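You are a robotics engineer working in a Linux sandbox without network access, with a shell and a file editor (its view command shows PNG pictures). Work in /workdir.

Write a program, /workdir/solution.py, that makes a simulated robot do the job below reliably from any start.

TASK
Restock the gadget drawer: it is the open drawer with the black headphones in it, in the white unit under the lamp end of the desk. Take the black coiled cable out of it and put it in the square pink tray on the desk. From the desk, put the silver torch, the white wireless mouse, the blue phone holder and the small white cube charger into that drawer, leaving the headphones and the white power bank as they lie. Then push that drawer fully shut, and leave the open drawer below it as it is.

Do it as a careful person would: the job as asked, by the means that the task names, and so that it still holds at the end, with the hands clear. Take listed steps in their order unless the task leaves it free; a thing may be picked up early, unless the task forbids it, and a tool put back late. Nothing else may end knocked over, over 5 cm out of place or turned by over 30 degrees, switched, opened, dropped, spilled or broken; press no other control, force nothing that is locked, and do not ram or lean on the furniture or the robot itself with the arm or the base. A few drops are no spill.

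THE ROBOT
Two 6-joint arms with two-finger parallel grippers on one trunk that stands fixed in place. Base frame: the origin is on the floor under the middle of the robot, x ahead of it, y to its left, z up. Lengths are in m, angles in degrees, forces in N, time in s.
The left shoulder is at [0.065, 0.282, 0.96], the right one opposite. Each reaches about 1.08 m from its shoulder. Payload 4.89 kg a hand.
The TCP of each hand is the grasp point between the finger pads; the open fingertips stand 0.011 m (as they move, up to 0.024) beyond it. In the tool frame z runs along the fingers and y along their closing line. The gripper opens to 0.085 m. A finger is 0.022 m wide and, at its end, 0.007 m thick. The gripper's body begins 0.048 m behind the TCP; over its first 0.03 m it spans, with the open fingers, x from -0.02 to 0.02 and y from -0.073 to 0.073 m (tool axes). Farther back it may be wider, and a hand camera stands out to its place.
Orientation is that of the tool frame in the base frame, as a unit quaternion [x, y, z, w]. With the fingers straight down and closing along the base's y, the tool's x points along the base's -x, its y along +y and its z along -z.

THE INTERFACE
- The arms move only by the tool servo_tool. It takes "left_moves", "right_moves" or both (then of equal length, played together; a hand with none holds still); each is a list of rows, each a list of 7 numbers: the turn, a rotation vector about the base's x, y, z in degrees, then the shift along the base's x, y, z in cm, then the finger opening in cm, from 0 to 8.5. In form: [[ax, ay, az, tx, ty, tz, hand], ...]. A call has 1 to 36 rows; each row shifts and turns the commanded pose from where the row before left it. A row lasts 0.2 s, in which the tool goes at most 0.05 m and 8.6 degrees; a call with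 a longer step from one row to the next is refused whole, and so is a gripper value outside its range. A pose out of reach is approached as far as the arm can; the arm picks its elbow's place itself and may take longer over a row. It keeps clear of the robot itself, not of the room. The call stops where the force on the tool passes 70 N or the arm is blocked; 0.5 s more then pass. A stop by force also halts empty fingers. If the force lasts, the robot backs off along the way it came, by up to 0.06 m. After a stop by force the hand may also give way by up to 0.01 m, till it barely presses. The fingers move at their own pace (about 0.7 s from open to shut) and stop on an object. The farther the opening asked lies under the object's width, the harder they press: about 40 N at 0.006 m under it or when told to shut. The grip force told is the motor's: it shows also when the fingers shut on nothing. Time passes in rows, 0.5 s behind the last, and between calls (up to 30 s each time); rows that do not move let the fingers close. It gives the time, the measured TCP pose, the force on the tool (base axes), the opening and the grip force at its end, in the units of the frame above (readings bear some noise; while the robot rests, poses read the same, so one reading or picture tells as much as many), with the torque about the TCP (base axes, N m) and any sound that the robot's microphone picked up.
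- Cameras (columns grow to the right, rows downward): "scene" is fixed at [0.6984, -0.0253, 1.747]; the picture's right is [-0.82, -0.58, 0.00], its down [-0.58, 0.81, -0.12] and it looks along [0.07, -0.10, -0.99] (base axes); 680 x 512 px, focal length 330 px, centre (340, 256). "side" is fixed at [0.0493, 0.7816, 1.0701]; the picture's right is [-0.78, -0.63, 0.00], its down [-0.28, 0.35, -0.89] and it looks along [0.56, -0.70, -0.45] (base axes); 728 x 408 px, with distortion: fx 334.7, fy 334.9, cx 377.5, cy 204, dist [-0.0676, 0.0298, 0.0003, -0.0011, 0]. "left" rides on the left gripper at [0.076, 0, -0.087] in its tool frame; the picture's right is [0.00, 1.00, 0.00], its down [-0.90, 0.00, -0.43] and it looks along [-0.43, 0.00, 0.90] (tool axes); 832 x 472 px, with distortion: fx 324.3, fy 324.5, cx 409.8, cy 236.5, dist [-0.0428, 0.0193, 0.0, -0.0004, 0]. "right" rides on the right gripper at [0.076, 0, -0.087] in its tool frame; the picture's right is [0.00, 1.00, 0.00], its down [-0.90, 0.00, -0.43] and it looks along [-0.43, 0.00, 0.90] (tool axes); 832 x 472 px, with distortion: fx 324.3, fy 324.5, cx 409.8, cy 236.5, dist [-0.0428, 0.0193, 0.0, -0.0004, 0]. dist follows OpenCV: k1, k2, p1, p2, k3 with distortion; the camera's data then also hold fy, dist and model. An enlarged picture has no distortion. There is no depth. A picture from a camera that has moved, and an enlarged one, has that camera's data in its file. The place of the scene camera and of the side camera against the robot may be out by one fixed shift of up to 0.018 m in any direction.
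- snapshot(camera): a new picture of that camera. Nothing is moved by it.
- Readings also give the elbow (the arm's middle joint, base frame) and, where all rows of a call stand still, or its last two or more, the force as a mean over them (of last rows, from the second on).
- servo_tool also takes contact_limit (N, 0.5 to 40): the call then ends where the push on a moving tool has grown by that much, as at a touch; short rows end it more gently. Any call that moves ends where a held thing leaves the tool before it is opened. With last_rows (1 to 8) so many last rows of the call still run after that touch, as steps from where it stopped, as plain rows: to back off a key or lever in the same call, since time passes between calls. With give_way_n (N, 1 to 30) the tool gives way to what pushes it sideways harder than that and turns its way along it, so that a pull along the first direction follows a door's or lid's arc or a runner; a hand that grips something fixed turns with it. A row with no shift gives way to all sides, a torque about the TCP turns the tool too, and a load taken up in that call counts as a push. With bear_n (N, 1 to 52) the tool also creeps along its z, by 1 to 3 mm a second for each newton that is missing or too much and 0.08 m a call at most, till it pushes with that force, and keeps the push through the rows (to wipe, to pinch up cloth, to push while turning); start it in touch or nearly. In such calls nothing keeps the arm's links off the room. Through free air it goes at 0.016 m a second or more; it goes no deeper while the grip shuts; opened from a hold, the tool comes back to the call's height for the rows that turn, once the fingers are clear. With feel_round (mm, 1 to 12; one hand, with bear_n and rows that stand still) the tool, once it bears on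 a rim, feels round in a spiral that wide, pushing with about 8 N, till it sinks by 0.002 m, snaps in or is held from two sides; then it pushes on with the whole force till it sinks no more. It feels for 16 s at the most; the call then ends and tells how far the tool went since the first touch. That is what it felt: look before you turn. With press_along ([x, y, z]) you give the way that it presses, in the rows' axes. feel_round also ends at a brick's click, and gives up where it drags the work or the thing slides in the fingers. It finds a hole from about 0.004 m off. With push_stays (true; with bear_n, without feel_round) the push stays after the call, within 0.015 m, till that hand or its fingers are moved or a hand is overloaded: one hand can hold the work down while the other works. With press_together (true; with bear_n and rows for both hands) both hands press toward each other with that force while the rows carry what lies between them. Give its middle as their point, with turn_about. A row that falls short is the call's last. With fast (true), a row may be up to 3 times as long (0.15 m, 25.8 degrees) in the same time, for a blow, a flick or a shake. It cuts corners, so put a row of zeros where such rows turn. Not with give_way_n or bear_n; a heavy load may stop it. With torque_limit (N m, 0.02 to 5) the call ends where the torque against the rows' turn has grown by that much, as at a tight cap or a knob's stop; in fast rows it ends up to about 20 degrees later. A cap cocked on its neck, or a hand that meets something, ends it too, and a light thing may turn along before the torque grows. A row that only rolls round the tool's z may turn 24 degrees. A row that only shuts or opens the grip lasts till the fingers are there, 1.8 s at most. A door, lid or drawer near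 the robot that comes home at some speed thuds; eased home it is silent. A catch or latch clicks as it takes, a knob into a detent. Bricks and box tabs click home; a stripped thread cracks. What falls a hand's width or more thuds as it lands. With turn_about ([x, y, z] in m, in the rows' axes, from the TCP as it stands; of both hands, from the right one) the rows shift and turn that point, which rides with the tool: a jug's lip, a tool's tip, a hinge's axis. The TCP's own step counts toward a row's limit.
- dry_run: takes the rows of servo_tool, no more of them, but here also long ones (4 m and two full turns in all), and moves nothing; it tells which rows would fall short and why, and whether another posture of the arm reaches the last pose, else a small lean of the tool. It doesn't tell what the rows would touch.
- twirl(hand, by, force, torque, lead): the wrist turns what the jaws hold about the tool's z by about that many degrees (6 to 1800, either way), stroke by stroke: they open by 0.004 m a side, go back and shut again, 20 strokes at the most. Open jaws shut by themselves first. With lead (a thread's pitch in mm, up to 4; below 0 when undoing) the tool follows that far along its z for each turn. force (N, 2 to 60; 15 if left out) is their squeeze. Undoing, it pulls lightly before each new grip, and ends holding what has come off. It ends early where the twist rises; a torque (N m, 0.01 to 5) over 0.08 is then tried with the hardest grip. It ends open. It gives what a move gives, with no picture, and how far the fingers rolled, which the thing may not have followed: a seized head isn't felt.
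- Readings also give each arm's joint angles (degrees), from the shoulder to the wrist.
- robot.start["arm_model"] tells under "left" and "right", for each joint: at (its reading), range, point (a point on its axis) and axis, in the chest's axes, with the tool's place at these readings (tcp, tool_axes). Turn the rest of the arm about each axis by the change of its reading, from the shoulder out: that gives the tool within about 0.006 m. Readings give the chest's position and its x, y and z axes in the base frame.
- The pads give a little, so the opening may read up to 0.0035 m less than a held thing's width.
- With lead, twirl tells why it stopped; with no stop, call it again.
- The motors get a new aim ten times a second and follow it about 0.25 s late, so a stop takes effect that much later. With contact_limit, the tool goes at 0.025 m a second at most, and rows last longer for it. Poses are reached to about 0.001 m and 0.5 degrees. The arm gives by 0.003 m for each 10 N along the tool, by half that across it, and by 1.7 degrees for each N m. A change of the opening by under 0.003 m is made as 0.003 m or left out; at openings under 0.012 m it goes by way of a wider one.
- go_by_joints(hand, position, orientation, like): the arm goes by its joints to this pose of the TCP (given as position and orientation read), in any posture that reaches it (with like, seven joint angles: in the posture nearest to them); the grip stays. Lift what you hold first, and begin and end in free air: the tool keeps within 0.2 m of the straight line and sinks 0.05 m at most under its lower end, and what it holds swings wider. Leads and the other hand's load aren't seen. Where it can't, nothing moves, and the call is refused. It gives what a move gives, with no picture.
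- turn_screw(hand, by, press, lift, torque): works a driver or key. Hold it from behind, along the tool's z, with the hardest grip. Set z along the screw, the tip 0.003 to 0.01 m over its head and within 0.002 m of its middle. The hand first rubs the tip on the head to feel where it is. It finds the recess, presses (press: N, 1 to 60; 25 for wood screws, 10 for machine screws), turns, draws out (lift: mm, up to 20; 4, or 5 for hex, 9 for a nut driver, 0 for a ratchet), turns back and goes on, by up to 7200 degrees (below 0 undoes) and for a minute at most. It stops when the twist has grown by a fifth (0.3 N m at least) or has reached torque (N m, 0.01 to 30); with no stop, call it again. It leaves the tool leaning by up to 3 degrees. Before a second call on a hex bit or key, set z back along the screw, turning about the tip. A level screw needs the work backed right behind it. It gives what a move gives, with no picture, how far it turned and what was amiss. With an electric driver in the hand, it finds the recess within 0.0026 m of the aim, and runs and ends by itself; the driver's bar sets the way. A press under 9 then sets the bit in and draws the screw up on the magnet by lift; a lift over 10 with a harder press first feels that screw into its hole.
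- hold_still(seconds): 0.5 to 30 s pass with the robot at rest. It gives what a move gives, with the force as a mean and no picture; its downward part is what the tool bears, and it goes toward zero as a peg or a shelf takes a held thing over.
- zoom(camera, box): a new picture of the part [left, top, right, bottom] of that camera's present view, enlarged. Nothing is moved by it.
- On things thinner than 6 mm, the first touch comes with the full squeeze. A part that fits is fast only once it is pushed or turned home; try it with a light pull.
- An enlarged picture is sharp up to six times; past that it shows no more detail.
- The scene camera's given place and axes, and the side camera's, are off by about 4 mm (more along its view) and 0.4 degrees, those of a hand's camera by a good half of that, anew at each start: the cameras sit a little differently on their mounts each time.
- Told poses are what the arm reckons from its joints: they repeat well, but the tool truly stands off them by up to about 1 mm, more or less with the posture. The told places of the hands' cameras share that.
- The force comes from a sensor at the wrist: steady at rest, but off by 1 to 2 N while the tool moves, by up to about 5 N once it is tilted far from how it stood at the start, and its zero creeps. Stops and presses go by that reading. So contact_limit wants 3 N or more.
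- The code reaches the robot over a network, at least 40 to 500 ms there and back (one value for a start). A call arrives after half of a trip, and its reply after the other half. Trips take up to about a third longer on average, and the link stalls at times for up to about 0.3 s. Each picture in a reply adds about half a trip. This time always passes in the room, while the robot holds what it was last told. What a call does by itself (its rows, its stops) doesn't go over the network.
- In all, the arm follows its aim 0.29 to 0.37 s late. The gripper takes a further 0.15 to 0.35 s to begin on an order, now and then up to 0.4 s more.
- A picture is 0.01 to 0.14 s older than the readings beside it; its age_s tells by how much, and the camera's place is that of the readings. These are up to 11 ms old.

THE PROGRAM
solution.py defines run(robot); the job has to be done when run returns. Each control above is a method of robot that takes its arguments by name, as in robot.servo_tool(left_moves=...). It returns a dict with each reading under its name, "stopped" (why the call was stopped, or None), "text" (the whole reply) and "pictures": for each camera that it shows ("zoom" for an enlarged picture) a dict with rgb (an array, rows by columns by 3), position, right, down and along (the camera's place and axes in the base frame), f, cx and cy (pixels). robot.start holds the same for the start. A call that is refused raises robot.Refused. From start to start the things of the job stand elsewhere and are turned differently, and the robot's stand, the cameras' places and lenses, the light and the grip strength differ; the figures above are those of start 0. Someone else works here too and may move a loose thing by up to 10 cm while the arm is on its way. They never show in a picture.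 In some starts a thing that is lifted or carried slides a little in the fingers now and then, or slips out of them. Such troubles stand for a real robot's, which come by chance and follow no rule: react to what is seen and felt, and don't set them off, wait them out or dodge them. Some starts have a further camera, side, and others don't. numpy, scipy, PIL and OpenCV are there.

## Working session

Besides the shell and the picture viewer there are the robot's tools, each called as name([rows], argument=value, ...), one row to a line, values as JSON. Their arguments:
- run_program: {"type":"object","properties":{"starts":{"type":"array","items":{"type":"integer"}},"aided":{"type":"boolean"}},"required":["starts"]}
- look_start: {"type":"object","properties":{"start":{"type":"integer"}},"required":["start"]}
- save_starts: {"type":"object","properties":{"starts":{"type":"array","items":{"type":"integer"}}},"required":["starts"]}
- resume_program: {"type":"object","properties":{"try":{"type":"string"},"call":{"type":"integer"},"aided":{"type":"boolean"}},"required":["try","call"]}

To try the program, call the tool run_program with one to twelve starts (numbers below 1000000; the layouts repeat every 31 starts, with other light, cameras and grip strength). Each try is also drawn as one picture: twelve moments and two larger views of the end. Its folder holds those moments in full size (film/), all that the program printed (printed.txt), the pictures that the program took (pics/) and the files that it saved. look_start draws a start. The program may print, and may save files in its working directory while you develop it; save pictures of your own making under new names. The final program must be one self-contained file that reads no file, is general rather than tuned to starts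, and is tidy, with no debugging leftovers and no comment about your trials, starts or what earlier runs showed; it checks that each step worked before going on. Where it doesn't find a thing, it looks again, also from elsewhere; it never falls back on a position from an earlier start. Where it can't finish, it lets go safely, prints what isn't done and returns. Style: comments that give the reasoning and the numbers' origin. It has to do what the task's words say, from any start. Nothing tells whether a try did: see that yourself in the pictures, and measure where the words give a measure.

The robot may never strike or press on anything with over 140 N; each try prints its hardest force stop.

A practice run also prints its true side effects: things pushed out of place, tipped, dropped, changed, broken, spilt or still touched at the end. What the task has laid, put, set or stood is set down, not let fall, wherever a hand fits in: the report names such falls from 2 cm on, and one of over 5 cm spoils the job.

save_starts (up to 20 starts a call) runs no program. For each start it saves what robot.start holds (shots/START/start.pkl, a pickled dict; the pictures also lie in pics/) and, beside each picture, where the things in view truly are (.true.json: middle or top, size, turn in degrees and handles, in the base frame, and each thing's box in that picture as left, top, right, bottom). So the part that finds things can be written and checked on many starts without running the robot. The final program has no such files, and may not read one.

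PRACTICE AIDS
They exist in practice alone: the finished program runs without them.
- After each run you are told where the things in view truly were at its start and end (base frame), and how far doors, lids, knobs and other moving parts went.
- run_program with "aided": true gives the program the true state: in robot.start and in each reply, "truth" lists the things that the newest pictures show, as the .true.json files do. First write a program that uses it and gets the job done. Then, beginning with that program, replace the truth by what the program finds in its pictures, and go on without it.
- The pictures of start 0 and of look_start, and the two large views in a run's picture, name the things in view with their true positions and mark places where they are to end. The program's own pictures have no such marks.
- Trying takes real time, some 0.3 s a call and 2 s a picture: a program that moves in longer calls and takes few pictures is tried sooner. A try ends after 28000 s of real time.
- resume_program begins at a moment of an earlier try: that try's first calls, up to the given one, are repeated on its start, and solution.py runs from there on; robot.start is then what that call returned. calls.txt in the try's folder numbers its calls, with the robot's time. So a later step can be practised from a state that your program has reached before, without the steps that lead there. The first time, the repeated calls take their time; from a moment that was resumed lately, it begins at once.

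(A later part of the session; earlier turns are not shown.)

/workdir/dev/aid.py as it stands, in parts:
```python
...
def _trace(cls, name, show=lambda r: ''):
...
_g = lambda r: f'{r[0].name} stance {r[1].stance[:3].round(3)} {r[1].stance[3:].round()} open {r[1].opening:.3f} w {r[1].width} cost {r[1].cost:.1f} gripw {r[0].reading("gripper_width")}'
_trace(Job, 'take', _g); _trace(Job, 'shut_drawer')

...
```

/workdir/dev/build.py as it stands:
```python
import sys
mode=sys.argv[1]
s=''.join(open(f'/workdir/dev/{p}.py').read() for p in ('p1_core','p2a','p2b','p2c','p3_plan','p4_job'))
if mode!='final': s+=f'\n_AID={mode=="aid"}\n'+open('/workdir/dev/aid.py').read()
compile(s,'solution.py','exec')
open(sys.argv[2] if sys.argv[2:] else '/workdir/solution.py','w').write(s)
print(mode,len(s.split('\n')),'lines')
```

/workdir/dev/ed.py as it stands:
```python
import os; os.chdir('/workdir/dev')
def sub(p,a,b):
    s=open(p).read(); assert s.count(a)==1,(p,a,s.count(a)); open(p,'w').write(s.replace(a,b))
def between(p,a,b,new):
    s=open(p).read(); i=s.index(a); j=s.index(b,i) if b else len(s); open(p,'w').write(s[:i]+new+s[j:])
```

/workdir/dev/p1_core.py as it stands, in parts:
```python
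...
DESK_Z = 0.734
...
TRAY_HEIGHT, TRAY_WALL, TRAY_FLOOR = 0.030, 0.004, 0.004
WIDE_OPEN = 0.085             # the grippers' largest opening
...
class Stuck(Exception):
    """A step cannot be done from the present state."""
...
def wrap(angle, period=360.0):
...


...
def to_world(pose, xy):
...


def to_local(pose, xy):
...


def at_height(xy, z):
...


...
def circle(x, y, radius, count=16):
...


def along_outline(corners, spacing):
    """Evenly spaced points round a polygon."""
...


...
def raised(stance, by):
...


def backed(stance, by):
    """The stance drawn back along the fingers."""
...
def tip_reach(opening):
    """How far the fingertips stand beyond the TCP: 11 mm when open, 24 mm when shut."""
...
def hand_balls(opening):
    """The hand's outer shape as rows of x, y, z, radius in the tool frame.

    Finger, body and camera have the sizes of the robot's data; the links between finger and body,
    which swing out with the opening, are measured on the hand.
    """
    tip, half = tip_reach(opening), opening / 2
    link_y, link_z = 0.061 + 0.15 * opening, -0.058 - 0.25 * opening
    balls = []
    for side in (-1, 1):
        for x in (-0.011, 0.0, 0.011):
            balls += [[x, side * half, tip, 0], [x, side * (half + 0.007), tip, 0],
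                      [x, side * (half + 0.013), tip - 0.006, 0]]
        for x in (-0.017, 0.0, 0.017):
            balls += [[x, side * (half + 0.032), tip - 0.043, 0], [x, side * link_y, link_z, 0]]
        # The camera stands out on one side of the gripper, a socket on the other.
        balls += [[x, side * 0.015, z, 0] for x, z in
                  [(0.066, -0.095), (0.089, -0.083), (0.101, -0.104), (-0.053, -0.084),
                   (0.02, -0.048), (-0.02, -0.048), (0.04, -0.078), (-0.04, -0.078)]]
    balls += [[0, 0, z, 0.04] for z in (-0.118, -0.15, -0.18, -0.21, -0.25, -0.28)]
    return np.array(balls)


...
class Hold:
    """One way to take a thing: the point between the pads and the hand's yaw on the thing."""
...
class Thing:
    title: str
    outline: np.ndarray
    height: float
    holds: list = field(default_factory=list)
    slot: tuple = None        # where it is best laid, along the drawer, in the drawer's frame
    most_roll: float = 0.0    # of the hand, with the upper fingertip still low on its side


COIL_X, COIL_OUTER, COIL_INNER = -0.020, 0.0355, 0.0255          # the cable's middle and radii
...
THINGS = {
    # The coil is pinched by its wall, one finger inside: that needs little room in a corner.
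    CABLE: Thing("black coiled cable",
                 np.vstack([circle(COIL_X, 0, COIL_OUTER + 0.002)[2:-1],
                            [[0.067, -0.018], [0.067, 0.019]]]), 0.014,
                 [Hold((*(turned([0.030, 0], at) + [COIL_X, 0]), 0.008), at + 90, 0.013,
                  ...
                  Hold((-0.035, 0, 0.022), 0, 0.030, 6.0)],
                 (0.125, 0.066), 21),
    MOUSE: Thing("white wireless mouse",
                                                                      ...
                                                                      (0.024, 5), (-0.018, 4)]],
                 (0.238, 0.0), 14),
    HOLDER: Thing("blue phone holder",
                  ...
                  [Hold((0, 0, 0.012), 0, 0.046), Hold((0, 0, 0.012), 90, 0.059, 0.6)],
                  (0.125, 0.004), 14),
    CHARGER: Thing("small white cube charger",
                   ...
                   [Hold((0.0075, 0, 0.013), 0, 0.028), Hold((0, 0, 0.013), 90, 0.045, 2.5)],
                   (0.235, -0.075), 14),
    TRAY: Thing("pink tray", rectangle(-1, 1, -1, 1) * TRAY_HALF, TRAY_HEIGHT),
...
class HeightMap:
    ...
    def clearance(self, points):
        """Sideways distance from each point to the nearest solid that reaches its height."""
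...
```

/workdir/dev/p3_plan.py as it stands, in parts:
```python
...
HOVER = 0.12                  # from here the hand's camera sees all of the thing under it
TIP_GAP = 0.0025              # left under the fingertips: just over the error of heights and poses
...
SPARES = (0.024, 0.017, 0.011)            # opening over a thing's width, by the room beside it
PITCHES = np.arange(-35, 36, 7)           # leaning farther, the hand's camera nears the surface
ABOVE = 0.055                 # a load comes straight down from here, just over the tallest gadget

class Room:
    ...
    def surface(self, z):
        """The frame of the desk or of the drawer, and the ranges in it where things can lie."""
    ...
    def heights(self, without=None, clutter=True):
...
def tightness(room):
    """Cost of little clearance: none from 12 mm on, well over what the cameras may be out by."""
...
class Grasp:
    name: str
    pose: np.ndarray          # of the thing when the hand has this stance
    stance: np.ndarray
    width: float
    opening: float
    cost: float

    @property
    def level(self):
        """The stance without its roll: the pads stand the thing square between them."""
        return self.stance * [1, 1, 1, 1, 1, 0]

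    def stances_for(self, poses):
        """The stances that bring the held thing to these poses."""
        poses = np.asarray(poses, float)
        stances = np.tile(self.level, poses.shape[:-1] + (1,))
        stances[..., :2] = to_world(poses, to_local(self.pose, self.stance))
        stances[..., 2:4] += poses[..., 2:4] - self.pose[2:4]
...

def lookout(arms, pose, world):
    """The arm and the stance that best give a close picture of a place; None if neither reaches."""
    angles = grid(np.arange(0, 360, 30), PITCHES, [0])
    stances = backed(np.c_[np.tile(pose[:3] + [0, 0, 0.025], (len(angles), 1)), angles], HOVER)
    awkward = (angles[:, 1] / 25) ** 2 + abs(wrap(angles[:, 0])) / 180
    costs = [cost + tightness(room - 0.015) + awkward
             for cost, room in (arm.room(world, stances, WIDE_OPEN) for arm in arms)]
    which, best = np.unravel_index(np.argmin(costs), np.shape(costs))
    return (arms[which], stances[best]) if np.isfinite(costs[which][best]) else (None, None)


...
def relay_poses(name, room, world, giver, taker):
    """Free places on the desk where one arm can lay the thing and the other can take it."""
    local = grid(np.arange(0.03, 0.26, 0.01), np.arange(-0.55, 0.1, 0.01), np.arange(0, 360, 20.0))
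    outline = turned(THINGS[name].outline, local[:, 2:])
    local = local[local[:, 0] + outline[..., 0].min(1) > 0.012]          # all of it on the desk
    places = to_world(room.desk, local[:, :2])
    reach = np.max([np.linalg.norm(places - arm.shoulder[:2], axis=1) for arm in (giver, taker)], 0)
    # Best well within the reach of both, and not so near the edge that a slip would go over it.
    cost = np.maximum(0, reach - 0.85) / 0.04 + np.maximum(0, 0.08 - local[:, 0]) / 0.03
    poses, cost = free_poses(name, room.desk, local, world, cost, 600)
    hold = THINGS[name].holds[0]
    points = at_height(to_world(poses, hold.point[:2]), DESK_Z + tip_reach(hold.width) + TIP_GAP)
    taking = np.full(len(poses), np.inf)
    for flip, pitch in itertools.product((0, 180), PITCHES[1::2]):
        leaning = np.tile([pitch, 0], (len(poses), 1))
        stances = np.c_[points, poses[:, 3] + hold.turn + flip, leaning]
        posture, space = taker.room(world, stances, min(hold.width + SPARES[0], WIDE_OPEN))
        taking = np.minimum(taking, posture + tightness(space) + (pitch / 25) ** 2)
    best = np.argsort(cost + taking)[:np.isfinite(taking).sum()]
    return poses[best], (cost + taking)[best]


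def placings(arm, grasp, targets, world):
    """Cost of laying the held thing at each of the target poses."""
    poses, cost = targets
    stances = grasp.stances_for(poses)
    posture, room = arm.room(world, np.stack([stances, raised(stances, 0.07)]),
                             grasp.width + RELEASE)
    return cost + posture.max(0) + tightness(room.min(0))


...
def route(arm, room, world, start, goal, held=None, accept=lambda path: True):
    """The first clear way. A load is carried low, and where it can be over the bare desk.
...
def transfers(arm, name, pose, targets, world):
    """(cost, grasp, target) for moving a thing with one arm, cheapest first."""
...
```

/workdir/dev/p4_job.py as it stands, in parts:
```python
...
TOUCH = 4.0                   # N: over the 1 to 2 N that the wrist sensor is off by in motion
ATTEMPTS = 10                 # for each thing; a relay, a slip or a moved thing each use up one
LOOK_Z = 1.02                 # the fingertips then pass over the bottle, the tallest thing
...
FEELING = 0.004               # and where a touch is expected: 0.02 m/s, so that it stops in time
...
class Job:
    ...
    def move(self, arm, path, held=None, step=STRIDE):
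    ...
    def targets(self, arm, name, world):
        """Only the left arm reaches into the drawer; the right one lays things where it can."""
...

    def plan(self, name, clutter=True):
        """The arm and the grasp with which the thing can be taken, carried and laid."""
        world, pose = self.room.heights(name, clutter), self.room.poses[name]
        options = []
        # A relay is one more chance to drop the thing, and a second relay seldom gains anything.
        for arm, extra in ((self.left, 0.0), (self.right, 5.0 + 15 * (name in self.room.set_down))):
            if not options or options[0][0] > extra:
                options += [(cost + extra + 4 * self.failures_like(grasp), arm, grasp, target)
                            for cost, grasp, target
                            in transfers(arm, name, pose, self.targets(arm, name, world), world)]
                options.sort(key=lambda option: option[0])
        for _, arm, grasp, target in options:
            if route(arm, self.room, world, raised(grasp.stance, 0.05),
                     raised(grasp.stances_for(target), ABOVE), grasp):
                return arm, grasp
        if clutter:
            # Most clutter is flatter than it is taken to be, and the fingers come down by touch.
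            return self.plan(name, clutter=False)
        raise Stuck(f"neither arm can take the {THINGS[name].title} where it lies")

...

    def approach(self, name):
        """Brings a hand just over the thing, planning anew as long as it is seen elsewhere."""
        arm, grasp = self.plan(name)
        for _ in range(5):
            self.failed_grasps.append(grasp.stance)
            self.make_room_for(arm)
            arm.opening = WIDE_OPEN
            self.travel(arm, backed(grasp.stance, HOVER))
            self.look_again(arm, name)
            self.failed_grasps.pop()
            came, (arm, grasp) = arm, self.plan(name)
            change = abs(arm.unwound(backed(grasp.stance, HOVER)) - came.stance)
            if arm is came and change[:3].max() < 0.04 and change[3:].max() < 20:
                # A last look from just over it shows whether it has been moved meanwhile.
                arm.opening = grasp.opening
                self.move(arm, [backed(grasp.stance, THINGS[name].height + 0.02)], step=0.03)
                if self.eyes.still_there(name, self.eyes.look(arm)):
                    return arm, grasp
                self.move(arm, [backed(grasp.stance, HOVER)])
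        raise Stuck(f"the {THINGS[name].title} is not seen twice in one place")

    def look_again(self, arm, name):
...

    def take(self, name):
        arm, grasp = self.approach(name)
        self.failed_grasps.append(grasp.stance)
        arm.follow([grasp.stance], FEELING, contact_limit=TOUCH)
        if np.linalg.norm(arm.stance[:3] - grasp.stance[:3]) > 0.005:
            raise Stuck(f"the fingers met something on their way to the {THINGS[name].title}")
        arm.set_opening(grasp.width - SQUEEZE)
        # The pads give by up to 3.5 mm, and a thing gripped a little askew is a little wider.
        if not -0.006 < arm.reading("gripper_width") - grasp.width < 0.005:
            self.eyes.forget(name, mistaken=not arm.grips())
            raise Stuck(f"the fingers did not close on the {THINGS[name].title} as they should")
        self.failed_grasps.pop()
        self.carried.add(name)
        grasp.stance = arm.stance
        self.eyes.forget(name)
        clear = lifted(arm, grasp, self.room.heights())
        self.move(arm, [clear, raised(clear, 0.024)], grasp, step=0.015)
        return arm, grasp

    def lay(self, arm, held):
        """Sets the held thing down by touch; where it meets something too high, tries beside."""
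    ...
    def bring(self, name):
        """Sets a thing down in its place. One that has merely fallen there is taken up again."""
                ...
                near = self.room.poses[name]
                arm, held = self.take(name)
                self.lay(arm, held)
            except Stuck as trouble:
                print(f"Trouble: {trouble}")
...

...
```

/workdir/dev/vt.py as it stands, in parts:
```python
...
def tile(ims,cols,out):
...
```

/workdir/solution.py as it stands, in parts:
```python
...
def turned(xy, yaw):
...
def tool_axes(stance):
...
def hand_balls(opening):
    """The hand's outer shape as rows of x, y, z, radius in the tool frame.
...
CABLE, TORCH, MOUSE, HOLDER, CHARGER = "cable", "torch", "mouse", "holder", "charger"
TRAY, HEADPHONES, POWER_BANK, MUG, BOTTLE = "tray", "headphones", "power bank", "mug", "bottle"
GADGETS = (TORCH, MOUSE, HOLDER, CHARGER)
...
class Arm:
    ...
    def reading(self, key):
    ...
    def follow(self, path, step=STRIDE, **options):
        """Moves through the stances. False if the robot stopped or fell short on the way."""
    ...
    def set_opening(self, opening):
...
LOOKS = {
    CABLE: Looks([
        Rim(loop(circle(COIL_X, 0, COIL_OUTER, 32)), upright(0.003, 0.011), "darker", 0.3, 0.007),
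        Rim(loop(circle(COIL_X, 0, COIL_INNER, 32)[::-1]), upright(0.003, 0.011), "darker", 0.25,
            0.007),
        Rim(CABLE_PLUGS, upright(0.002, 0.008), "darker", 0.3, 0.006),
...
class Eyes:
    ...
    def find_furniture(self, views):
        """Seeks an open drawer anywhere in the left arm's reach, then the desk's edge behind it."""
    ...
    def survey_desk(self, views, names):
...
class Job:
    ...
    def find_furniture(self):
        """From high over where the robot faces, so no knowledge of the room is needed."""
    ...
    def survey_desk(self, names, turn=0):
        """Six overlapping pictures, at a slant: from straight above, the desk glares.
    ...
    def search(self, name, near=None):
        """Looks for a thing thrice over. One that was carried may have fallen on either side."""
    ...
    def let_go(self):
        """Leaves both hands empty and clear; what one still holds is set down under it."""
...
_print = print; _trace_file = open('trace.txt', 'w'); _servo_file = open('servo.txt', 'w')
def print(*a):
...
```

```bash
cd /workdir; export OMP_NUM_THREADS=1; python3 - <<'E'
import sys; sys.path.insert(0,'/workdir/dev')
from ed import *
sub('p1_core.py','''        for x in (-0.011, 0.0, 0.011):
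            balls += [[x, side * half, tip, 0], [x, side * (half + 0.007), tip, 0],
                      [x, side * (half + 0.013), tip - 0.006, 0]]
''','''        # A finger is a wedge. Its points lie too close for the tray's thin wall to pass between.
        for out, back in [(0, 0), (0.0035, 0), (0.007, 0), (0.013, 0.006), (0.019, 0.018),
                          (0.025, 0.030)]:
            balls += [[x, side * (half + out), tip - back, 0] for x in (-0.011, 0.0, 0.011)]
''')
E
python3 dev/t_plan.py > /tmp/plan_after.txt 2>&1; tail -1 /tmp/plan_after.txt; diff /tmp/plan_before.txt /tmp/plan_after.txt | grep '^[<>]' | cut -c1-130 | sort -k2,2n -k3,3 -s | head -70; grep -c FAIL /tmp/plan_after.txt
```

```text
peak MB 175 cpu 85.310415755
< peak MB 170 cpu 88.419956743
> peak MB 175 cpu 85.310415755
< 0 charger l cost 2.7 grasp 0.3 [333.  14.   0.] open 0.052 w 0.028 -> [  0.572   0.178   0.287 180.   ] top 0.81
> 0 charger l cost 9.6 grasp 2.9 [153. -28.   0.] open 0.052 w 0.028 -> [0.398 0.244 0.287 0.   ] top 0.81
< 1 charger l cost 4.2 grasp 0.0 [359.   0.   0.] open 0.052 w 0.028 -> [  0.572   0.178   0.287 180.   ] top 0.81
> 1 charger r cost -0.0 grasp 0.0 [359.   0.   0.] open 0.052 w 0.028 -> [  0.82    0.05    0.734 280.   ] top 0.81
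> 1 charger l cost 2.0 grasp 0.4 [460. -14.   0.] open 0.052 w 0.028 -> [  0.584   0.142   0.287 270.   ] top 0.81
< 1 mouse   l cost 4.6 grasp 4.5 [354.  21.  -7.] open 0.084 w 0.060 -> [  0.584   0.25    0.287 180.   ] top 0.81
> 1 mouse   r cost 1.7 grasp 0.3 [354.  14.   0.] open 0.084 w 0.060 -> [  0.86    0.07    0.734 220.   ] top 0.81
> 1 mouse   l cost 0.9 grasp 0.1 [400.   7.   0.] open 0.084 w 0.060 -> [  0.584   0.25    0.287 180.   ] top 0.81
< 1 torch   r cost 1.0 grasp 0.0 [330.   0.   0.] open 0.054 w 0.030 -> [  0.85    0.05    0.734 200.   ] top 0.81
< 1 torch   l cost 0.0 grasp 0.1 [380.   7.   0.] open 0.054 w 0.030 -> [  0.482   0.316   0.287 180.   ] top 0.81
> 1 torch   r cost 2.0 grasp 0.0 [330.   0.   0.] open 0.054 w 0.030 -> [  0.85    0.05    0.734 200.   ] top 0.81
> 1 torch   l cost 1.0 grasp 1.1 [380.   7.   0.] open 0.047 w 0.030 -> [  0.482   0.316   0.287 180.   ] top 0.81
< 2 charger l cost 3.2 grasp 0.8 [24. 21.  0.] open 0.052 w 0.028 -> [0.572 0.178 0.287 0.   ] top 0.81
> 2 charger l cost 3.6 grasp 0.8 [24. 21.  0.] open 0.052 w 0.028 -> [  0.584   0.136   0.287 270.   ] top 0.81
< 2 torch   r cost -0.2 grasp 0.0 [24.  0.  0.] open 0.054 w 0.030 -> [  0.83    0.12    0.734 320.   ] top 0.81
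< 2 torch   l cost -0.4 grasp 0.0 [320.   0.   0.] open 0.054 w 0.030 -> [0.47  0.316 0.287 0.   ] top 0.81
> 2 torch   r cost -0.0 grasp 0.0 [24.  0.  0.] open 0.054 w 0.030 -> [  0.84    0.12    0.734 160.   ] top 0.81
> 2 torch   l cost -0.4 grasp 0.0 [340.   0.   0.] open 0.054 w 0.030 -> [  0.47    0.316   0.287 180.   ] top 0.81
< 3 cable   l cost 1.6 grasp 0.4 [362.   0.  -0.] open 0.037 w 0.013 -> [  0.869  -0.086   0.738 354.   ] top 0.82
> 3 cable   l cost 1.7 grasp 0.4 [362.   0.  -0.] open 0.037 w 0.013 -> [  0.869  -0.09    0.738 348.   ] top 0.82
< 3 charger r cost 2.6 grasp 2.5 [51. 21.  0.] open 0.045 w 0.028 -> [ 0.82   0.04   0.734 40.   ] top 0.82
< 3 charger l cost 2.3 grasp 0.7 [220. -14.   0.] open 0.052 w 0.028 -> [  0.584   0.142   0.287 270.   ] top 0.81
> 3 charger r cost 5.6 grasp 5.5 [51. 21.  0.] open 0.045 w 0.028 -> [  0.82    0.04    0.734 120.   ] top 0.82
> 3 charger l cost 1.9 grasp 0.3 [300. -14.   0.] open 0.052 w 0.028 -> [  0.584   0.142   0.287 270.   ] top 0.81
< 3 holder  l cost -0.3 grasp 0.0 [311.   0.   0.] open 0.070 w 0.046 -> [ 0.464  0.256  0.287 90.   ] top 0.81
> 3 holder  l cost -0.1 grasp 0.0 [311.   0.   0.] open 0.070 w 0.046 -> [  0.458   0.256   0.287 270.   ] top 0.81
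< 3 mouse   r cost 1.2 grasp 0.0 [-74.   0.   0.] open 0.084 w 0.060 -> [ 0.81  -0.2    0.734  0.   ] top 0.81
< 3 mouse   l cost -0.2 grasp 0.1 [0. 7. 0.] open 0.084 w 0.060 -> [0.578 0.25  0.287 0.   ] top 0.81
> 3 mouse   r cost 1.4 grasp 0.0 [-74.   0.   0.] open 0.084 w 0.060 -> [  0.81   -0.2     0.734 300.   ] top 0.81
> 3 mouse   l cost -0.2 grasp 0.1 [300.   7.   0.] open 0.084 w 0.060 -> [0.578 0.25  0.287 0.   ] top 0.81
< 4 charger l cost 2.8 grasp 0.4 [ 9. 14.  0.] open 0.052 w 0.028 -> [  0.572   0.178   0.287 180.   ] top 0.81
> 4 charger r cost 1.9 grasp 1.4 [ 9. 28.  0.] open 0.052 w 0.028 -> [  0.82    0.04    0.734 280.   ] top 0.82
> 4 charger l cost 1.9 grasp 0.4 [460. -14.   0.] open 0.052 w 0.028 -> [  0.584   0.142   0.287 270.   ] top 0.81
< 4 mouse   r cost 3.7 grasp 0.0 [75.  0.  0.] open 0.084 w 0.060 -> [  0.8    -0.2     0.734 320.   ] top 0.81
< 4 mouse   l cost 0.3 grasp 0.6 [320.  14.   0.] open 0.084 w 0.060 -> [0.578 0.25  0.287 0.   ] top 0.81
> 4 mouse   r cost 4.1 grasp 0.0 [255.   0.   0.] open 0.084 w 0.060 -> [  0.82   -0.2     0.734 140.   ] top 0.81
> 4 mouse   l cost 7.2 grasp 0.8 [320.  21.   0.] open 0.084 w 0.060 -> [ 0.572  0.232  0.287 90.   ] top 0.81
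< 4 torch   r cost 4.4 grasp 0.0 [309.   0.   0.] open 0.054 w 0.030 -> [  0.84   -0.19    0.734 160.   ] top 0.81
< 4 torch   l cost 6.2 grasp 6.6 [160. -28.  -7.] open 0.047 w 0.030 -> [0.464 0.316 0.287 0.   ] top 0.81
> 4 torch   r cost 7.5 grasp 0.0 [309.   0.   0.] open 0.054 w 0.030 -> [  0.83   -0.19    0.734 320.   ] top 0.81
> 4 torch   l cost 1.4 grasp 0.8 [320.  21.   0.] open 0.054 w 0.030 -> [0.5   0.316 0.287 0.   ] top 0.81
< 5 cable   l cost 2.1 grasp 0.6 [  5. -14.  -0.] open 0.037 w 0.013 -> [  0.881  -0.08    0.738 192.   ] top 0.82
> 5 cable   l cost 2.3 grasp 0.6 [  5. -14.  -0.] open 0.037 w 0.013 -> [  0.881  -0.086   0.738 192.   ] top 0.82
< 5 charger l cost 4.2 grasp 0.1 [346.   7.   0.] open 0.052 w 0.028 -> [  0.572   0.178   0.287 180.   ] top 0.81
> 5 charger r cost -0.4 grasp 0.1 [346.   7.   0.] open 0.052 w 0.028 -> [  0.82    0.08    0.734 240.   ] top 0.82
> 5 charger l cost 1.9 grasp 0.3 [420. -14.   0.] open 0.052 w 0.028 -> [  0.584   0.142   0.287 270.   ] top 0.81
< 5 mouse   l cost 3.1 grasp 3.3 [-90.  14.   7.] open 0.084 w 0.060 -> [0.584 0.25  0.287 0.   ] top 0.81
> 5 mouse   l cost 3.3 grasp 3.3 [-90.  14.   7.] open 0.084 w 0.060 -> [0.59  0.25  0.287 0.   ] top 0.81
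< 6 cable   l cost 1.2 grasp 0.4 [12.  0. -0.] open 0.037 w 0.013 -> [ 0.869 -0.06   0.738  6.   ] top 0.82
> 6 cable   l cost 1.2 grasp 0.4 [12.  0. -0.] open 0.037 w 0.013 -> [ 0.869 -0.052  0.738 12.   ] top 0.82
< 6 charger l cost 4.8 grasp 0.7 [-2. 14.  0.] open 0.052 w 0.028 -> [0.572 0.178 0.287 0.   ] top 0.81
> 6 charger l cost 5.3 grasp 1.3 [-2. 28.  0.] open 0.052 w 0.028 -> [  0.584   0.136   0.287 270.   ] top 0.81
< 6 mouse   l cost -0.2 grasp 0.1 [-90.   7.   0.] open 0.084 w 0.060 -> [0.578 0.25  0.287 0.   ] top 0.81
> 6 mouse   l cost -0.1 grasp 0.1 [-90.   7.   0.] open 0.084 w 0.060 -> [0.584 0.25  0.287 0.   ] top 0.81
< 7 cable   l cost 1.6 grasp 1.3 [ 51. -14.  -0.] open 0.037 w 0.013 -> [  0.867  -0.066   0.738 324.   ] top 0.82
> 7 cable   l cost 1.7 grasp 1.0 [51. 14. -0.] open 0.037 w 0.013 -> [  0.881  -0.062   0.738 156.   ] top 0.82
< 7 charger l cost 2.4 grasp 0.0 [-23.   0.   0.] open 0.052 w 0.028 -> [0.572 0.178 0.287 0.   ] top 0.81
> 7 charger r cost 0.5 grasp 0.0 [-23.   0.   0.] open 0.052 w 0.028 -> [  0.82    0.04    0.734 120.   ] top 0.81
> 7 charger l cost 7.2 grasp 0.4 [120.   0.   0.] open 0.052 w 0.028 -> [ 0.578  0.142  0.287 90.   ] top 0.81
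< 7 mouse   l cost 4.1 grasp 4.4 [-90.  14.   7.] open 0.084 w 0.060 -> [0.578 0.25  0.287 0.   ] top 0.81
> 7 mouse   l cost 3.9 grasp 1.8 [ 90. -28.   0.] open 0.084 w 0.060 -> [  0.578   0.25    0.287 270.   ] top 0.81
< 7 torch   r cost 2.8 grasp 0.0 [320.   0.   0.] open 0.054 w 0.030 -> [ 0.79   0.08   0.734 80.   ] top 0.81
< 7 torch   l cost -0.1 grasp 0.3 [ 80. -14.   0.] open 0.054 w 0.030 -> [0.464 0.316 0.287 0.   ] top 0.81
> 7 torch   r cost 4.3 grasp 0.0 [320.   0.   0.] open 0.054 w 0.030 -> [ 0.79   0.08   0.734 80.   ] top 0.81
> 7 torch   l cost 0.4 grasp 0.8 [260.  -7.   0.] open 0.047 w 0.030 -> [  0.464   0.316   0.287 180.   ] top 0.81
< 8 holder  l cost -0.2 grasp 0.0 [267.   0.   0.] open 0.070 w 0.046 -> [  0.464   0.25    0.287 270.   ] top 0.81
> 8 holder  l cost -0.3 grasp 0.0 [267.   0.   0.] open 0.070 w 0.046 -> [ 0.464  0.256  0.287 90.   ] top 0.81
< 8 mouse   l cost 0.2 grasp 0.0 [240.   0.   0.] open 0.084 w 0.060 -> [0.584 0.244 0.287 0.   ] top 0.81
0
```

```bash
cd /workdir; export OMP_NUM_THREADS=1; python3 dev/build.py final /tmp/base.py; cat /tmp/base.py > solution.py; cat >> solution.py <<'E'

def run(robot):
    from PIL import Image, ImageDraw
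    job=Job(robot); arm=job.left
    c=robot.start['pictures']['side']; P=np.array(c['position']); al=np.array(c['along'])
    head=np.degrees(np.arctan2(al[1],al[0]))
    goal=np.r_[P[:2]+turned([0.45,0],head),1.0,head,-9,0]
    arm.follow([goal])
    ims=[]
    for o in (0.085,0.054,0.025):
        arm.set_opening(o); st=arm.stance
        def pr(c,p):
            r=p-np.array(c['position']); d=r@np.array(c['along'])
            return np.c_[c['cx']+c['f']*(r@np.array(c['right']))/d,c['cy']+c['f']*(r@np.array(c['down']))/d]
        u,v=pr(c,(st[:3]+[0,0,.025])[None])[0]
        z=robot.zoom(camera='side',box=[int(u-70),max(0,int(v-50)),int(u+70),max(0,int(v-50))+100])['pictures']['zoom']
        im=Image.fromarray(z['rgb']); d=ImageDraw.Draw(im)
        b=hand_balls(arm.reading('gripper_width'))[:,:3]; b=b[b[:,0]==0]
        for x,y in pr(z,st[:3]+b@tool_axes(st).T): d.ellipse([x-2,y-2,x+2,y+2],fill='red')
        im.save(f'finger_{o}.png'); print(o,arm.reading('gripper_width'),im.size,z['f']/np.linalg.norm(st[:3]-P)/1000,'px/mm')
E
```

```text
final 1946 lines
```

run_program(starts=[0])

```text
start 0: the program ran to its end; ended at 7 s after 7 calls; force stops 0; side effects: none; picture: runs/023_start0/film.png
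truly, at the start (base frame, m): coiled cable middle [0.413, 0.305, 0.294], turned -104.0 degrees; pink tray top [0.875, -0.07, 0.737], turned -90.0 degrees; torch middle [0.834, -0.46, 0.756], turned 18.0 degrees; inside of the left unit middle drawer top [0.625, 0.25, 0.287], turned -90.0 degrees; white wireless mouse middle [0.976, -0.226, 0.751], turned 101.0 degrees; blue phone holder middle [0.863, 0.039, 0.745], turned 4.0 degrees; small white charger middle [0.949, 0.114, 0.747], turned 153.0 degrees; left unit middle drawer middle [0.608, 0.25, 0.331], slid to 0.41 (shut 0.0, open 0.42); sticky notes middle [0.84, 0.33, 0.739], turned -82.0 degrees; lid middle [0.99, 0.36, 0.944], turned -90.0 degrees; marker pen middle [0.87, 0.19, 0.743], turned -20.0 degrees; water bottle middle [0.99, 0.36, 0.84], turned -90.0 degrees; pink tray middle [0.875, -0.07, 0.749], turned -90.0 degrees; mug middle [1.05, 0.25, 0.781], turned 50.0 degrees
truly, at the end (base frame, m): coiled cable middle [0.413, 0.305, 0.294], turned -104.0 degrees; pink tray top [0.875, -0.07, 0.737], turned -90.0 degrees; torch middle [0.834, -0.46, 0.756], turned 18.0 degrees; inside of the left unit middle drawer top [0.625, 0.25, 0.287], turned -90.0 degrees; white wireless mouse middle [0.976, -0.226, 0.751], turned 101.0 degrees; blue phone holder middle [0.863, 0.039, 0.745], turned 4.0 degrees; small white charger middle [0.949, 0.114, 0.747], turned 153.0 degrees; left unit middle drawer middle [0.608, 0.25, 0.331], slid to 0.41 (shut 0.0, open 0.42); pink tray middle [0.875, -0.07, 0.749], turned -90.0 degrees
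truly, parts that move: left unit middle drawer slides from 0 (shut) to 420 (open) mm: 410 at the start, 410 to 410 on the way, 410 at the end
0.085 0.0853 (728, 409) 2.908699988856778 px/mm
0.054 0.0545 (728, 409) 2.908699988856778 px/mm
0.025 0.0252 (728, 409) 2.908699988856778 px/mm
```

```bash
cd /workdir; python3 - <<'E'
from PIL import Image
im=Image.new('RGB',(1456,818))
for k,f in enumerate(['0.085','0.054','0.025']):
    im.paste(Image.open(f'/workdir/runs/023_start0/finger_{f}.png'),((k%2)*728,(k//2)*409))
im.save('/workdir/v/a.png')
E
```

```text
(no output)
```

View /workdir/v/a.png

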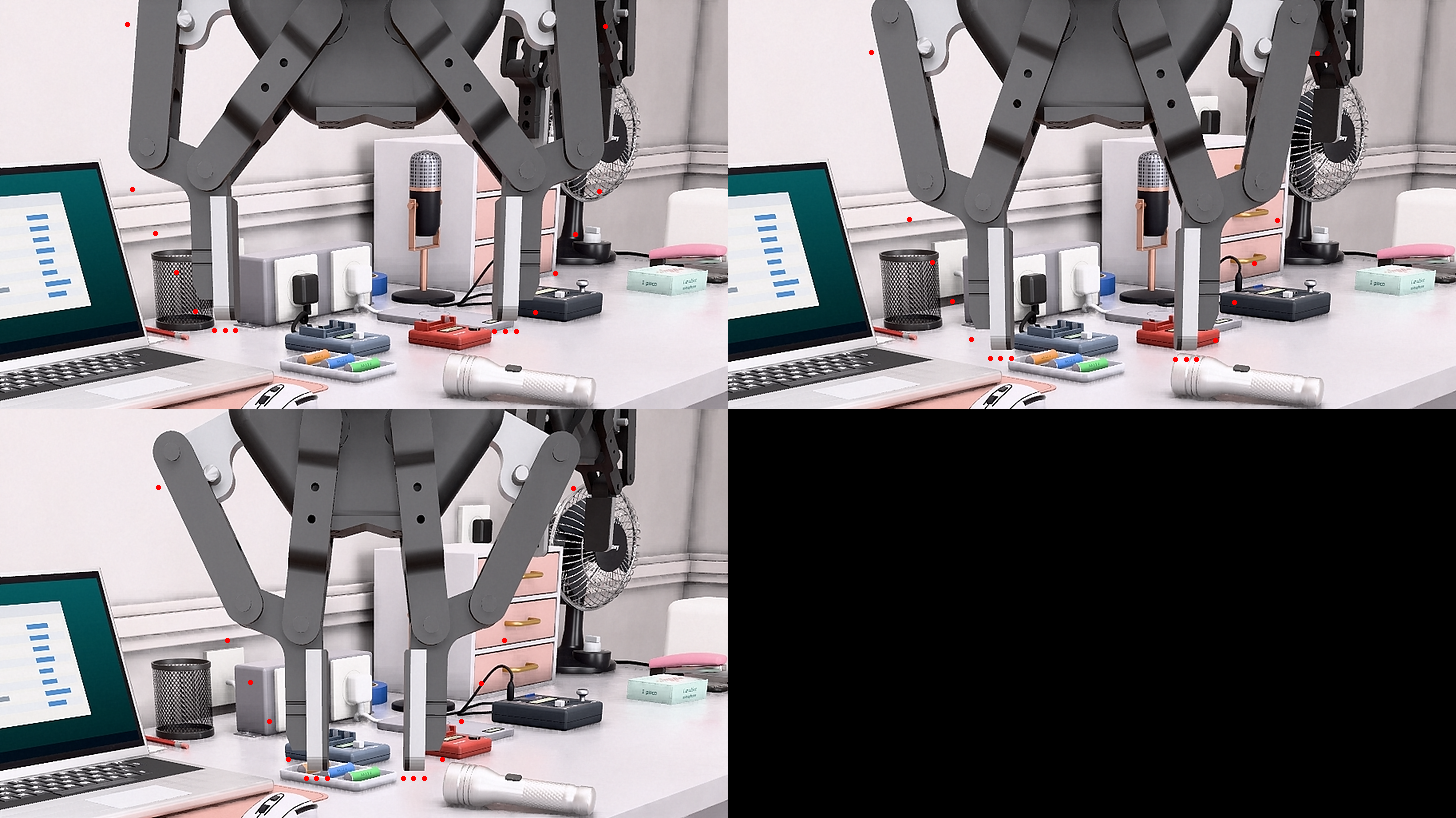

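```bash
cd /workdir; export OMP_NUM_THREADS=1; cp dev/bak2/p1_core.py dev/p1_core.py; python3 - <<'E'
import sys; sys.path.insert(0,'/workdir/dev')
from ed import *
sub('p1_core.py','''        for x in (-0.011, 0.0, 0.011):
            balls += [[x, side * half, tip, 0], [x, side * (half + 0.007), tip, 0],
                      [x, side * (half + 0.013), tip - 0.006, 0]]
''','''        # Across a fingertip the points lie too close for the tray's thin wall to pass between.
        for out, back in [(0, 0), (0.0035, 0), (0.007, 0), (0.010, 0.006), (0.013, 0.006)]:
            balls += [[x, side * (half + out), tip - back, 0] for x in (-0.011, 0.0, 0.011)]
''')
sub('p1_core.py','''    most_roll: float = 0.0    # of the hand, with the upper fingertip still low on its side
''','''    most_roll: float = 0.0    # of the hand, with the upper fingertip still low on its side
    perch: Hold = None        # where the fingertips rest to drag it: off its keys, astride its top
''')
sub('p1_core.py','''(0.125, 0.066), 21),''','''(0.125, 0.066), 21, Hold((-0.020, 0, 0.028), 0, 0.020)),''')
sub('p1_core.py','''(0.238, 0.0), 14),''','''(0.238, 0.0), 14, Hold((-0.016, 0, 0.031), 0, 0.030)),''')
sub('p1_core.py','''(0.125, 0.004), 14),''','''(0.125, 0.004), 14, Hold((0, 0, 0.023), 0, 0.016)),''')
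sub('p1_core.py','''(0.235, -0.075), 14),''','''(0.235, -0.075), 14, Hold((0.0075, 0, 0.026), 0, 0.012)),''')

sub('p3_plan.py','''    cost: float

    @property
    def level''','''    cost: float
    drag_to: np.ndarray = None            # set if the fingertips only rest on top, to drag it there

    @property
    def level''')
between('p3_plan.py','''    hold = THINGS[name].holds[0]
    points = at_height(to_world(poses, hold.point[:2]), DESK_Z''','def placings','''    cost = cost + takings(taker, name, poses, world)
    best = np.argsort(cost)[:np.isfinite(cost).sum()]
    return poses[best], cost[best]


''')
sub('p3_plan.py','''def lookout(arms''','''def takings(arm, name, poses, world):
    """A quick cost of taking the thing at each of many poses, by its best hold and without roll."""
    hold = THINGS[name].holds[0]
    points = at_height(to_world(poses, hold.point[:2]),
                       poses[:, 2] + tip_reach(hold.width) + TIP_GAP)
    cost = np.full(len(poses), np.inf)
    for flip, pitch in itertools.product((0, 180), PITCHES[1::2]):
        leaning = np.tile([pitch, 0], (len(poses), 1))
        stances = np.c_[points, poses[:, 3] + hold.turn + flip, leaning]
        posture, room = arm.room(world, stances, min(hold.width + SPARES[0], WIDE_OPEN))
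        cost = np.minimum(cost, posture + tightness(room) + (pitch / 25) ** 2)
    return cost


def drags(arm, name, pose, room, world):
    """Ways to draw a boxed-in thing straight out to where the fingers fit round it."""
    thing, perch = THINGS[name], THINGS[name].perch
    shifts = np.vstack([circle(0, 0, length, 24) for length in (0, 0.02, 0.035, 0.05, 0.07, 0.1)])
    ways = pose + np.linspace(0, 1, 21)[:, None, None] * np.c_[shifts, 0 * shifts]
    # It may lie against what boxes it in, so its outline is taken 3 mm smaller.
    outline = along_outline(thing.outline - 0.003 * np.sign(thing.outline), 0.004)
    swept = at_height(to_world(ways[..., None, :], outline), pose[2] + TRAY_FLOOR / 2)
    inward = to_local(room.surface(pose[2])[0], ways[-1])[:, 0]
    taking = takings(arm, name, ways[-1], world)
    # Nothing else is pushed along, the desk's edge comes no nearer, and there is a clear gain.
    useful = ((world.clearance(swept) > 0).all((0, 2)) & (inward >= min(inward[0], 0.06))
              & (taking < min(taking[0], DRAG) - 2))
    ways, cost = ways[::4, useful], (DRAG + taking + np.linalg.norm(shifts, axis=1) / 0.03)[useful]
    point = np.r_[to_world(pose, perch.point[:2]), pose[2] + perch.point[2]]
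    found = []
    for flip, pitch in itertools.product((0, 180), PITCHES[1::2]):
        stance = backed(np.r_[point, pose[3] + flip, pitch, 0], tip_reach(perch.width))
        drag = Grasp(name, pose, stance, perch.width, perch.width, 0.0)
        posture, space = arm.room(world, drag.stances_for(ways), perch.width, headroom=0.0)
        way_in = arm.room(world, backed(stance, HOVER)[None], WIDE_OPEN)
        total = (cost + posture.max(0) + tightness(space.min(0)) + (pitch / 15) ** 2
                 + way_in[0] + tightness(way_in[1]))
        if np.isfinite(total).any():
            drag.cost, drag.drag_to = total.min(), ways[-1, total.argmin()]
            found.append(drag)
    return found


def lookout(arms''')
sub('p3_plan.py','''ABOVE = 0.055 ''','''DRAG = 10.0                   # cost of dragging a thing first: that of a tight and rolled grasp
ABOVE = 0.055 ''')

between('p4_job.py','''    def plan(self, name, clutter=True):''','    def approach','''    def carry_plans(self, name, world):
        """Arms and grasps with which the thing can be taken, carried and laid, the best first."""
        pose, options = self.room.poses[name], []
        # A relay is one more chance to drop the thing, and a second relay seldom gains anything.
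        for arm, extra in ((self.left, 0.0), (self.right, 5.0 + 15 * (name in self.room.set_down))):
            if not options or options[0][0] > extra:
                options += [(cost + extra + self.distrust(grasp), arm, grasp, target)
                            for cost, grasp, target
                            in transfers(arm, name, pose, self.targets(arm, name, world), world)]
                options.sort(key=lambda option: option[0])
        for _, arm, grasp, target in options:
            if route(arm, self.room, world, raised(grasp.stance, 0.05),
                     raised(grasp.stances_for(target), ABOVE), grasp):
                yield arm, grasp

    def plan(self, name):
        """The arm and the grasp with which the thing is best carried off or, boxed in, dragged."""
        def cost(plan):
            return plan[1].cost + self.distrust(plan[1])

        # Most clutter is flatter than it is taken to be, and the fingers come down by touch.
        for clutter in (True, False):
            world = self.room.heights(name, clutter)
            plans = list(itertools.islice(self.carry_plans(name, world), 1))
            if THINGS[name].perch and (not plans or cost(plans[0]) > DRAG):
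                plans += [(arm, drag) for arm in self.arms
                          for drag in drags(arm, name, self.room.poses[name], self.room, world)]
            if plans:
                return min(plans, key=cost)
        raise Stuck(f"neither arm can take the {THINGS[name].title} where it lies")

    def distrust(self, grasp):
        """A grasp is noted as failed before it is tried, and struck off when it has worked."""
        return 4.0 * sum(np.linalg.norm(stance[:3] - grasp.stance[:3]) < 0.012
                         and abs(wrap(stance - grasp.stance)[3:]).sum() < 20
                         for stance in self.failed_grasps)

''')
sub('p4_job.py','''    def take(self, name):
        arm, grasp = self.approach(name)
        self.failed_grasps.append(grasp.stance)
''','''    def drag(self, arm, perch):
        """Draws a thing over its surface under the fingertips, whose rubber holds it the better."""
        self.failed_grasps.append(perch.stance)
        arm.follow([backed(perch.stance, -0.01)], FEELING, contact_limit=TOUCH)
        if abs(arm.stance[2] - perch.stance[2]) > 0.008:
            raise Stuck(f"the fingers did not come to rest on the {THINGS[perch.name].title}")
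        arm.follow([arm.stance], bear_n=BEAR)
        arm.follow([arm.stance + np.r_[perch.drag_to - perch.pose, 0, 0]], FEELING, bear_n=BEAR)
        self.move(arm, [backed(arm.stance, 0.02)], step=0.01)
        self.room.poses[perch.name] = perch.drag_to
        arm.opening = WIDE_OPEN
        self.move(arm, [backed(arm.stance, HOVER - 0.02)])
        self.look_again(arm, perch.name)

    def take(self, arm, grasp):
        name = grasp.name
        self.failed_grasps.append(grasp.stance)
''')
sub('p4_job.py','''        self.move(arm, [clear, raised(clear, 0.024)], grasp, step=0.015)
        return arm, grasp
''','''        self.move(arm, [clear, raised(clear, 0.024)], grasp, step=0.015)
''')
sub('p4_job.py','''                arm, held = self.take(name)
                self.lay(arm, held)
''','''                arm, grasp = self.approach(name)
                if grasp.drag_to is None:
                    self.take(arm, grasp)
                    self.lay(arm, grasp)
                else:
                    self.drag(arm, grasp)
''')
sub('p4_job.py','''ATTEMPTS = 10 ''','''BEAR = 6.0                    # N on top of a thing to drag it: several times the weight of any
ATTEMPTS = 10 ''')
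sub('aid.py','''_trace(Job, 'take', _g); _trace(Job, 'shut_drawer')''','''_trace(Job, 'approach', _g); _trace(Job, 'shut_drawer'); _trace(Job, 'drag')
_take0 = Job.take
def _take(self, arm, grasp):
    _take0(self, arm, grasp)
    print(f'[{self.link.robot.n}] t={self.link.state["clock"]} take {grasp.name}', _g((arm, grasp)))
Job.take = _take''')
sub('aid.py','''gripw {r[0].reading("gripper_width")}\'''','''gripw {r[0].reading("gripper_width")}' + ('' if r[1].drag_to is None else f' DRAG {(r[1].drag_to - r[1].pose)[:2].round(3)}')''')
E
python3 dev/build.py log; cat dev/sum3.py; python3 dev/t_plan.py > /tmp/plan_after.txt 2>&1; tail -1 /tmp/plan_after.txt; diff /tmp/plan_before.txt /tmp/plan_after.txt | grep '^[<>]' | cut -c1-130 | sort -k2,2n -k3,3 -s | head -30; grep -c FAIL /tmp/plan_after.txt
```

```text
log 2116 lines
import sys,glob,re,numpy as np
for r in sorted(glob.glob(f'/workdir/runs/{sys.argv[1]}*')):
    try: T=open(r+'/trace.txt').read().split('\n')
    except: print(r,'no trace'); continue
    out=[]
    for l in T:
        m=re.search(r'err \[(.*)\]',l); e=np.array(m.group(1).split(),float) if m else np.zeros(4)
        odd=('REJECTED' in l or 'False' in l or l.startswith(('Trouble','Giving','Not')) or 'refresh' in l and abs(e).max()>4 or (abs(e)>[4.5,4.5,2,6]).any() and ' mug ' not in l
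             or l.startswith('   [') and 'thud' not in l or 'thud' in l and not re.search(r', 0\.3[56]\d*\]',l))
        m=re.search(r'early (\S+)',l)
        if m and abs(float(m.group(1)))>.011: odd=True
        m=re.search(r' w (\S+) cost (\S+) gripw (\S+)',l)
        if m and (abs(float(m.group(1))-float(m.group(3)))>.0035 or float(m.group(2))>6): odd=True
        if odd: out.append('   '+re.sub(r'\s+',' ',l)[:150])
    print(r.split('/')[-1],T[-2:][0][:60]); print('\n'.join(out)) if out else 0
peak MB 170 cpu 97.730434985
< peak MB 170 cpu 88.419956743
> peak MB 170 cpu 97.730434985
< 22 charger r cost 5.8 grasp 5.2 [-16.  21.   0.] open 0.069 w 0.045 -> [  0.82    0.05    0.734 320.   ] top 0.82
< 22 charger l cost 2.4 grasp 0.0 [320.   0.   0.] open 0.052 w 0.028 -> [0.572 0.178 0.287 0.   ] top 0.81
> 22 charger r cost 5.8 grasp 5.2 [-16.  21.   0.] open 0.069 w 0.045 -> [  0.82    0.05    0.734 220.   ] top 0.82
> 22 charger l cost 2.0 grasp 0.4 [400. -14.   0.] open 0.052 w 0.028 -> [  0.584   0.142   0.287 270.   ] top 0.81
0
```

```bash
cd /workdir; export OMP_NUM_THREADS=1; python3 dev/build.py log; cat >> solution.py <<'E'

def _exp(robot):
    global takings
    job=Job(robot); job.find_furniture(); job.survey_desk({TRAY, MUG, BOTTLE, *GADGETS})
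    rng=np.random.default_rng(int(job.room.poses[TORCH][0]*1e4))
    def takings(arm,name,poses,world):
        c=rng.uniform(0,1,len(poses)); c[:48]=20; return c+20*(np.linalg.norm(poses[:,:2]-poses[0,:2],axis=1)<.03)
    Job.carry_plans=lambda s,n,w:[]
    for name in GADGETS:
        try:
            job.search(name)
            arm,g=job.approach(name); p0=g.pose.copy()
            job.drag(arm,g); p1=job.room.poses[name]
            _print(name,arm.name,'pitch',g.stance[4].round(),'asked',(to_local(p0,g.drag_to)*1000).round(),'got',(to_local(p0,p1)*1000).round(),'turn',wrap(p1[3]-p0[3],LOOKS[name].period).round())
        except Stuck as e:
            _print(name,e); job.let_go()
_run0=_exp
E
```

```text
log 2116 lines
```

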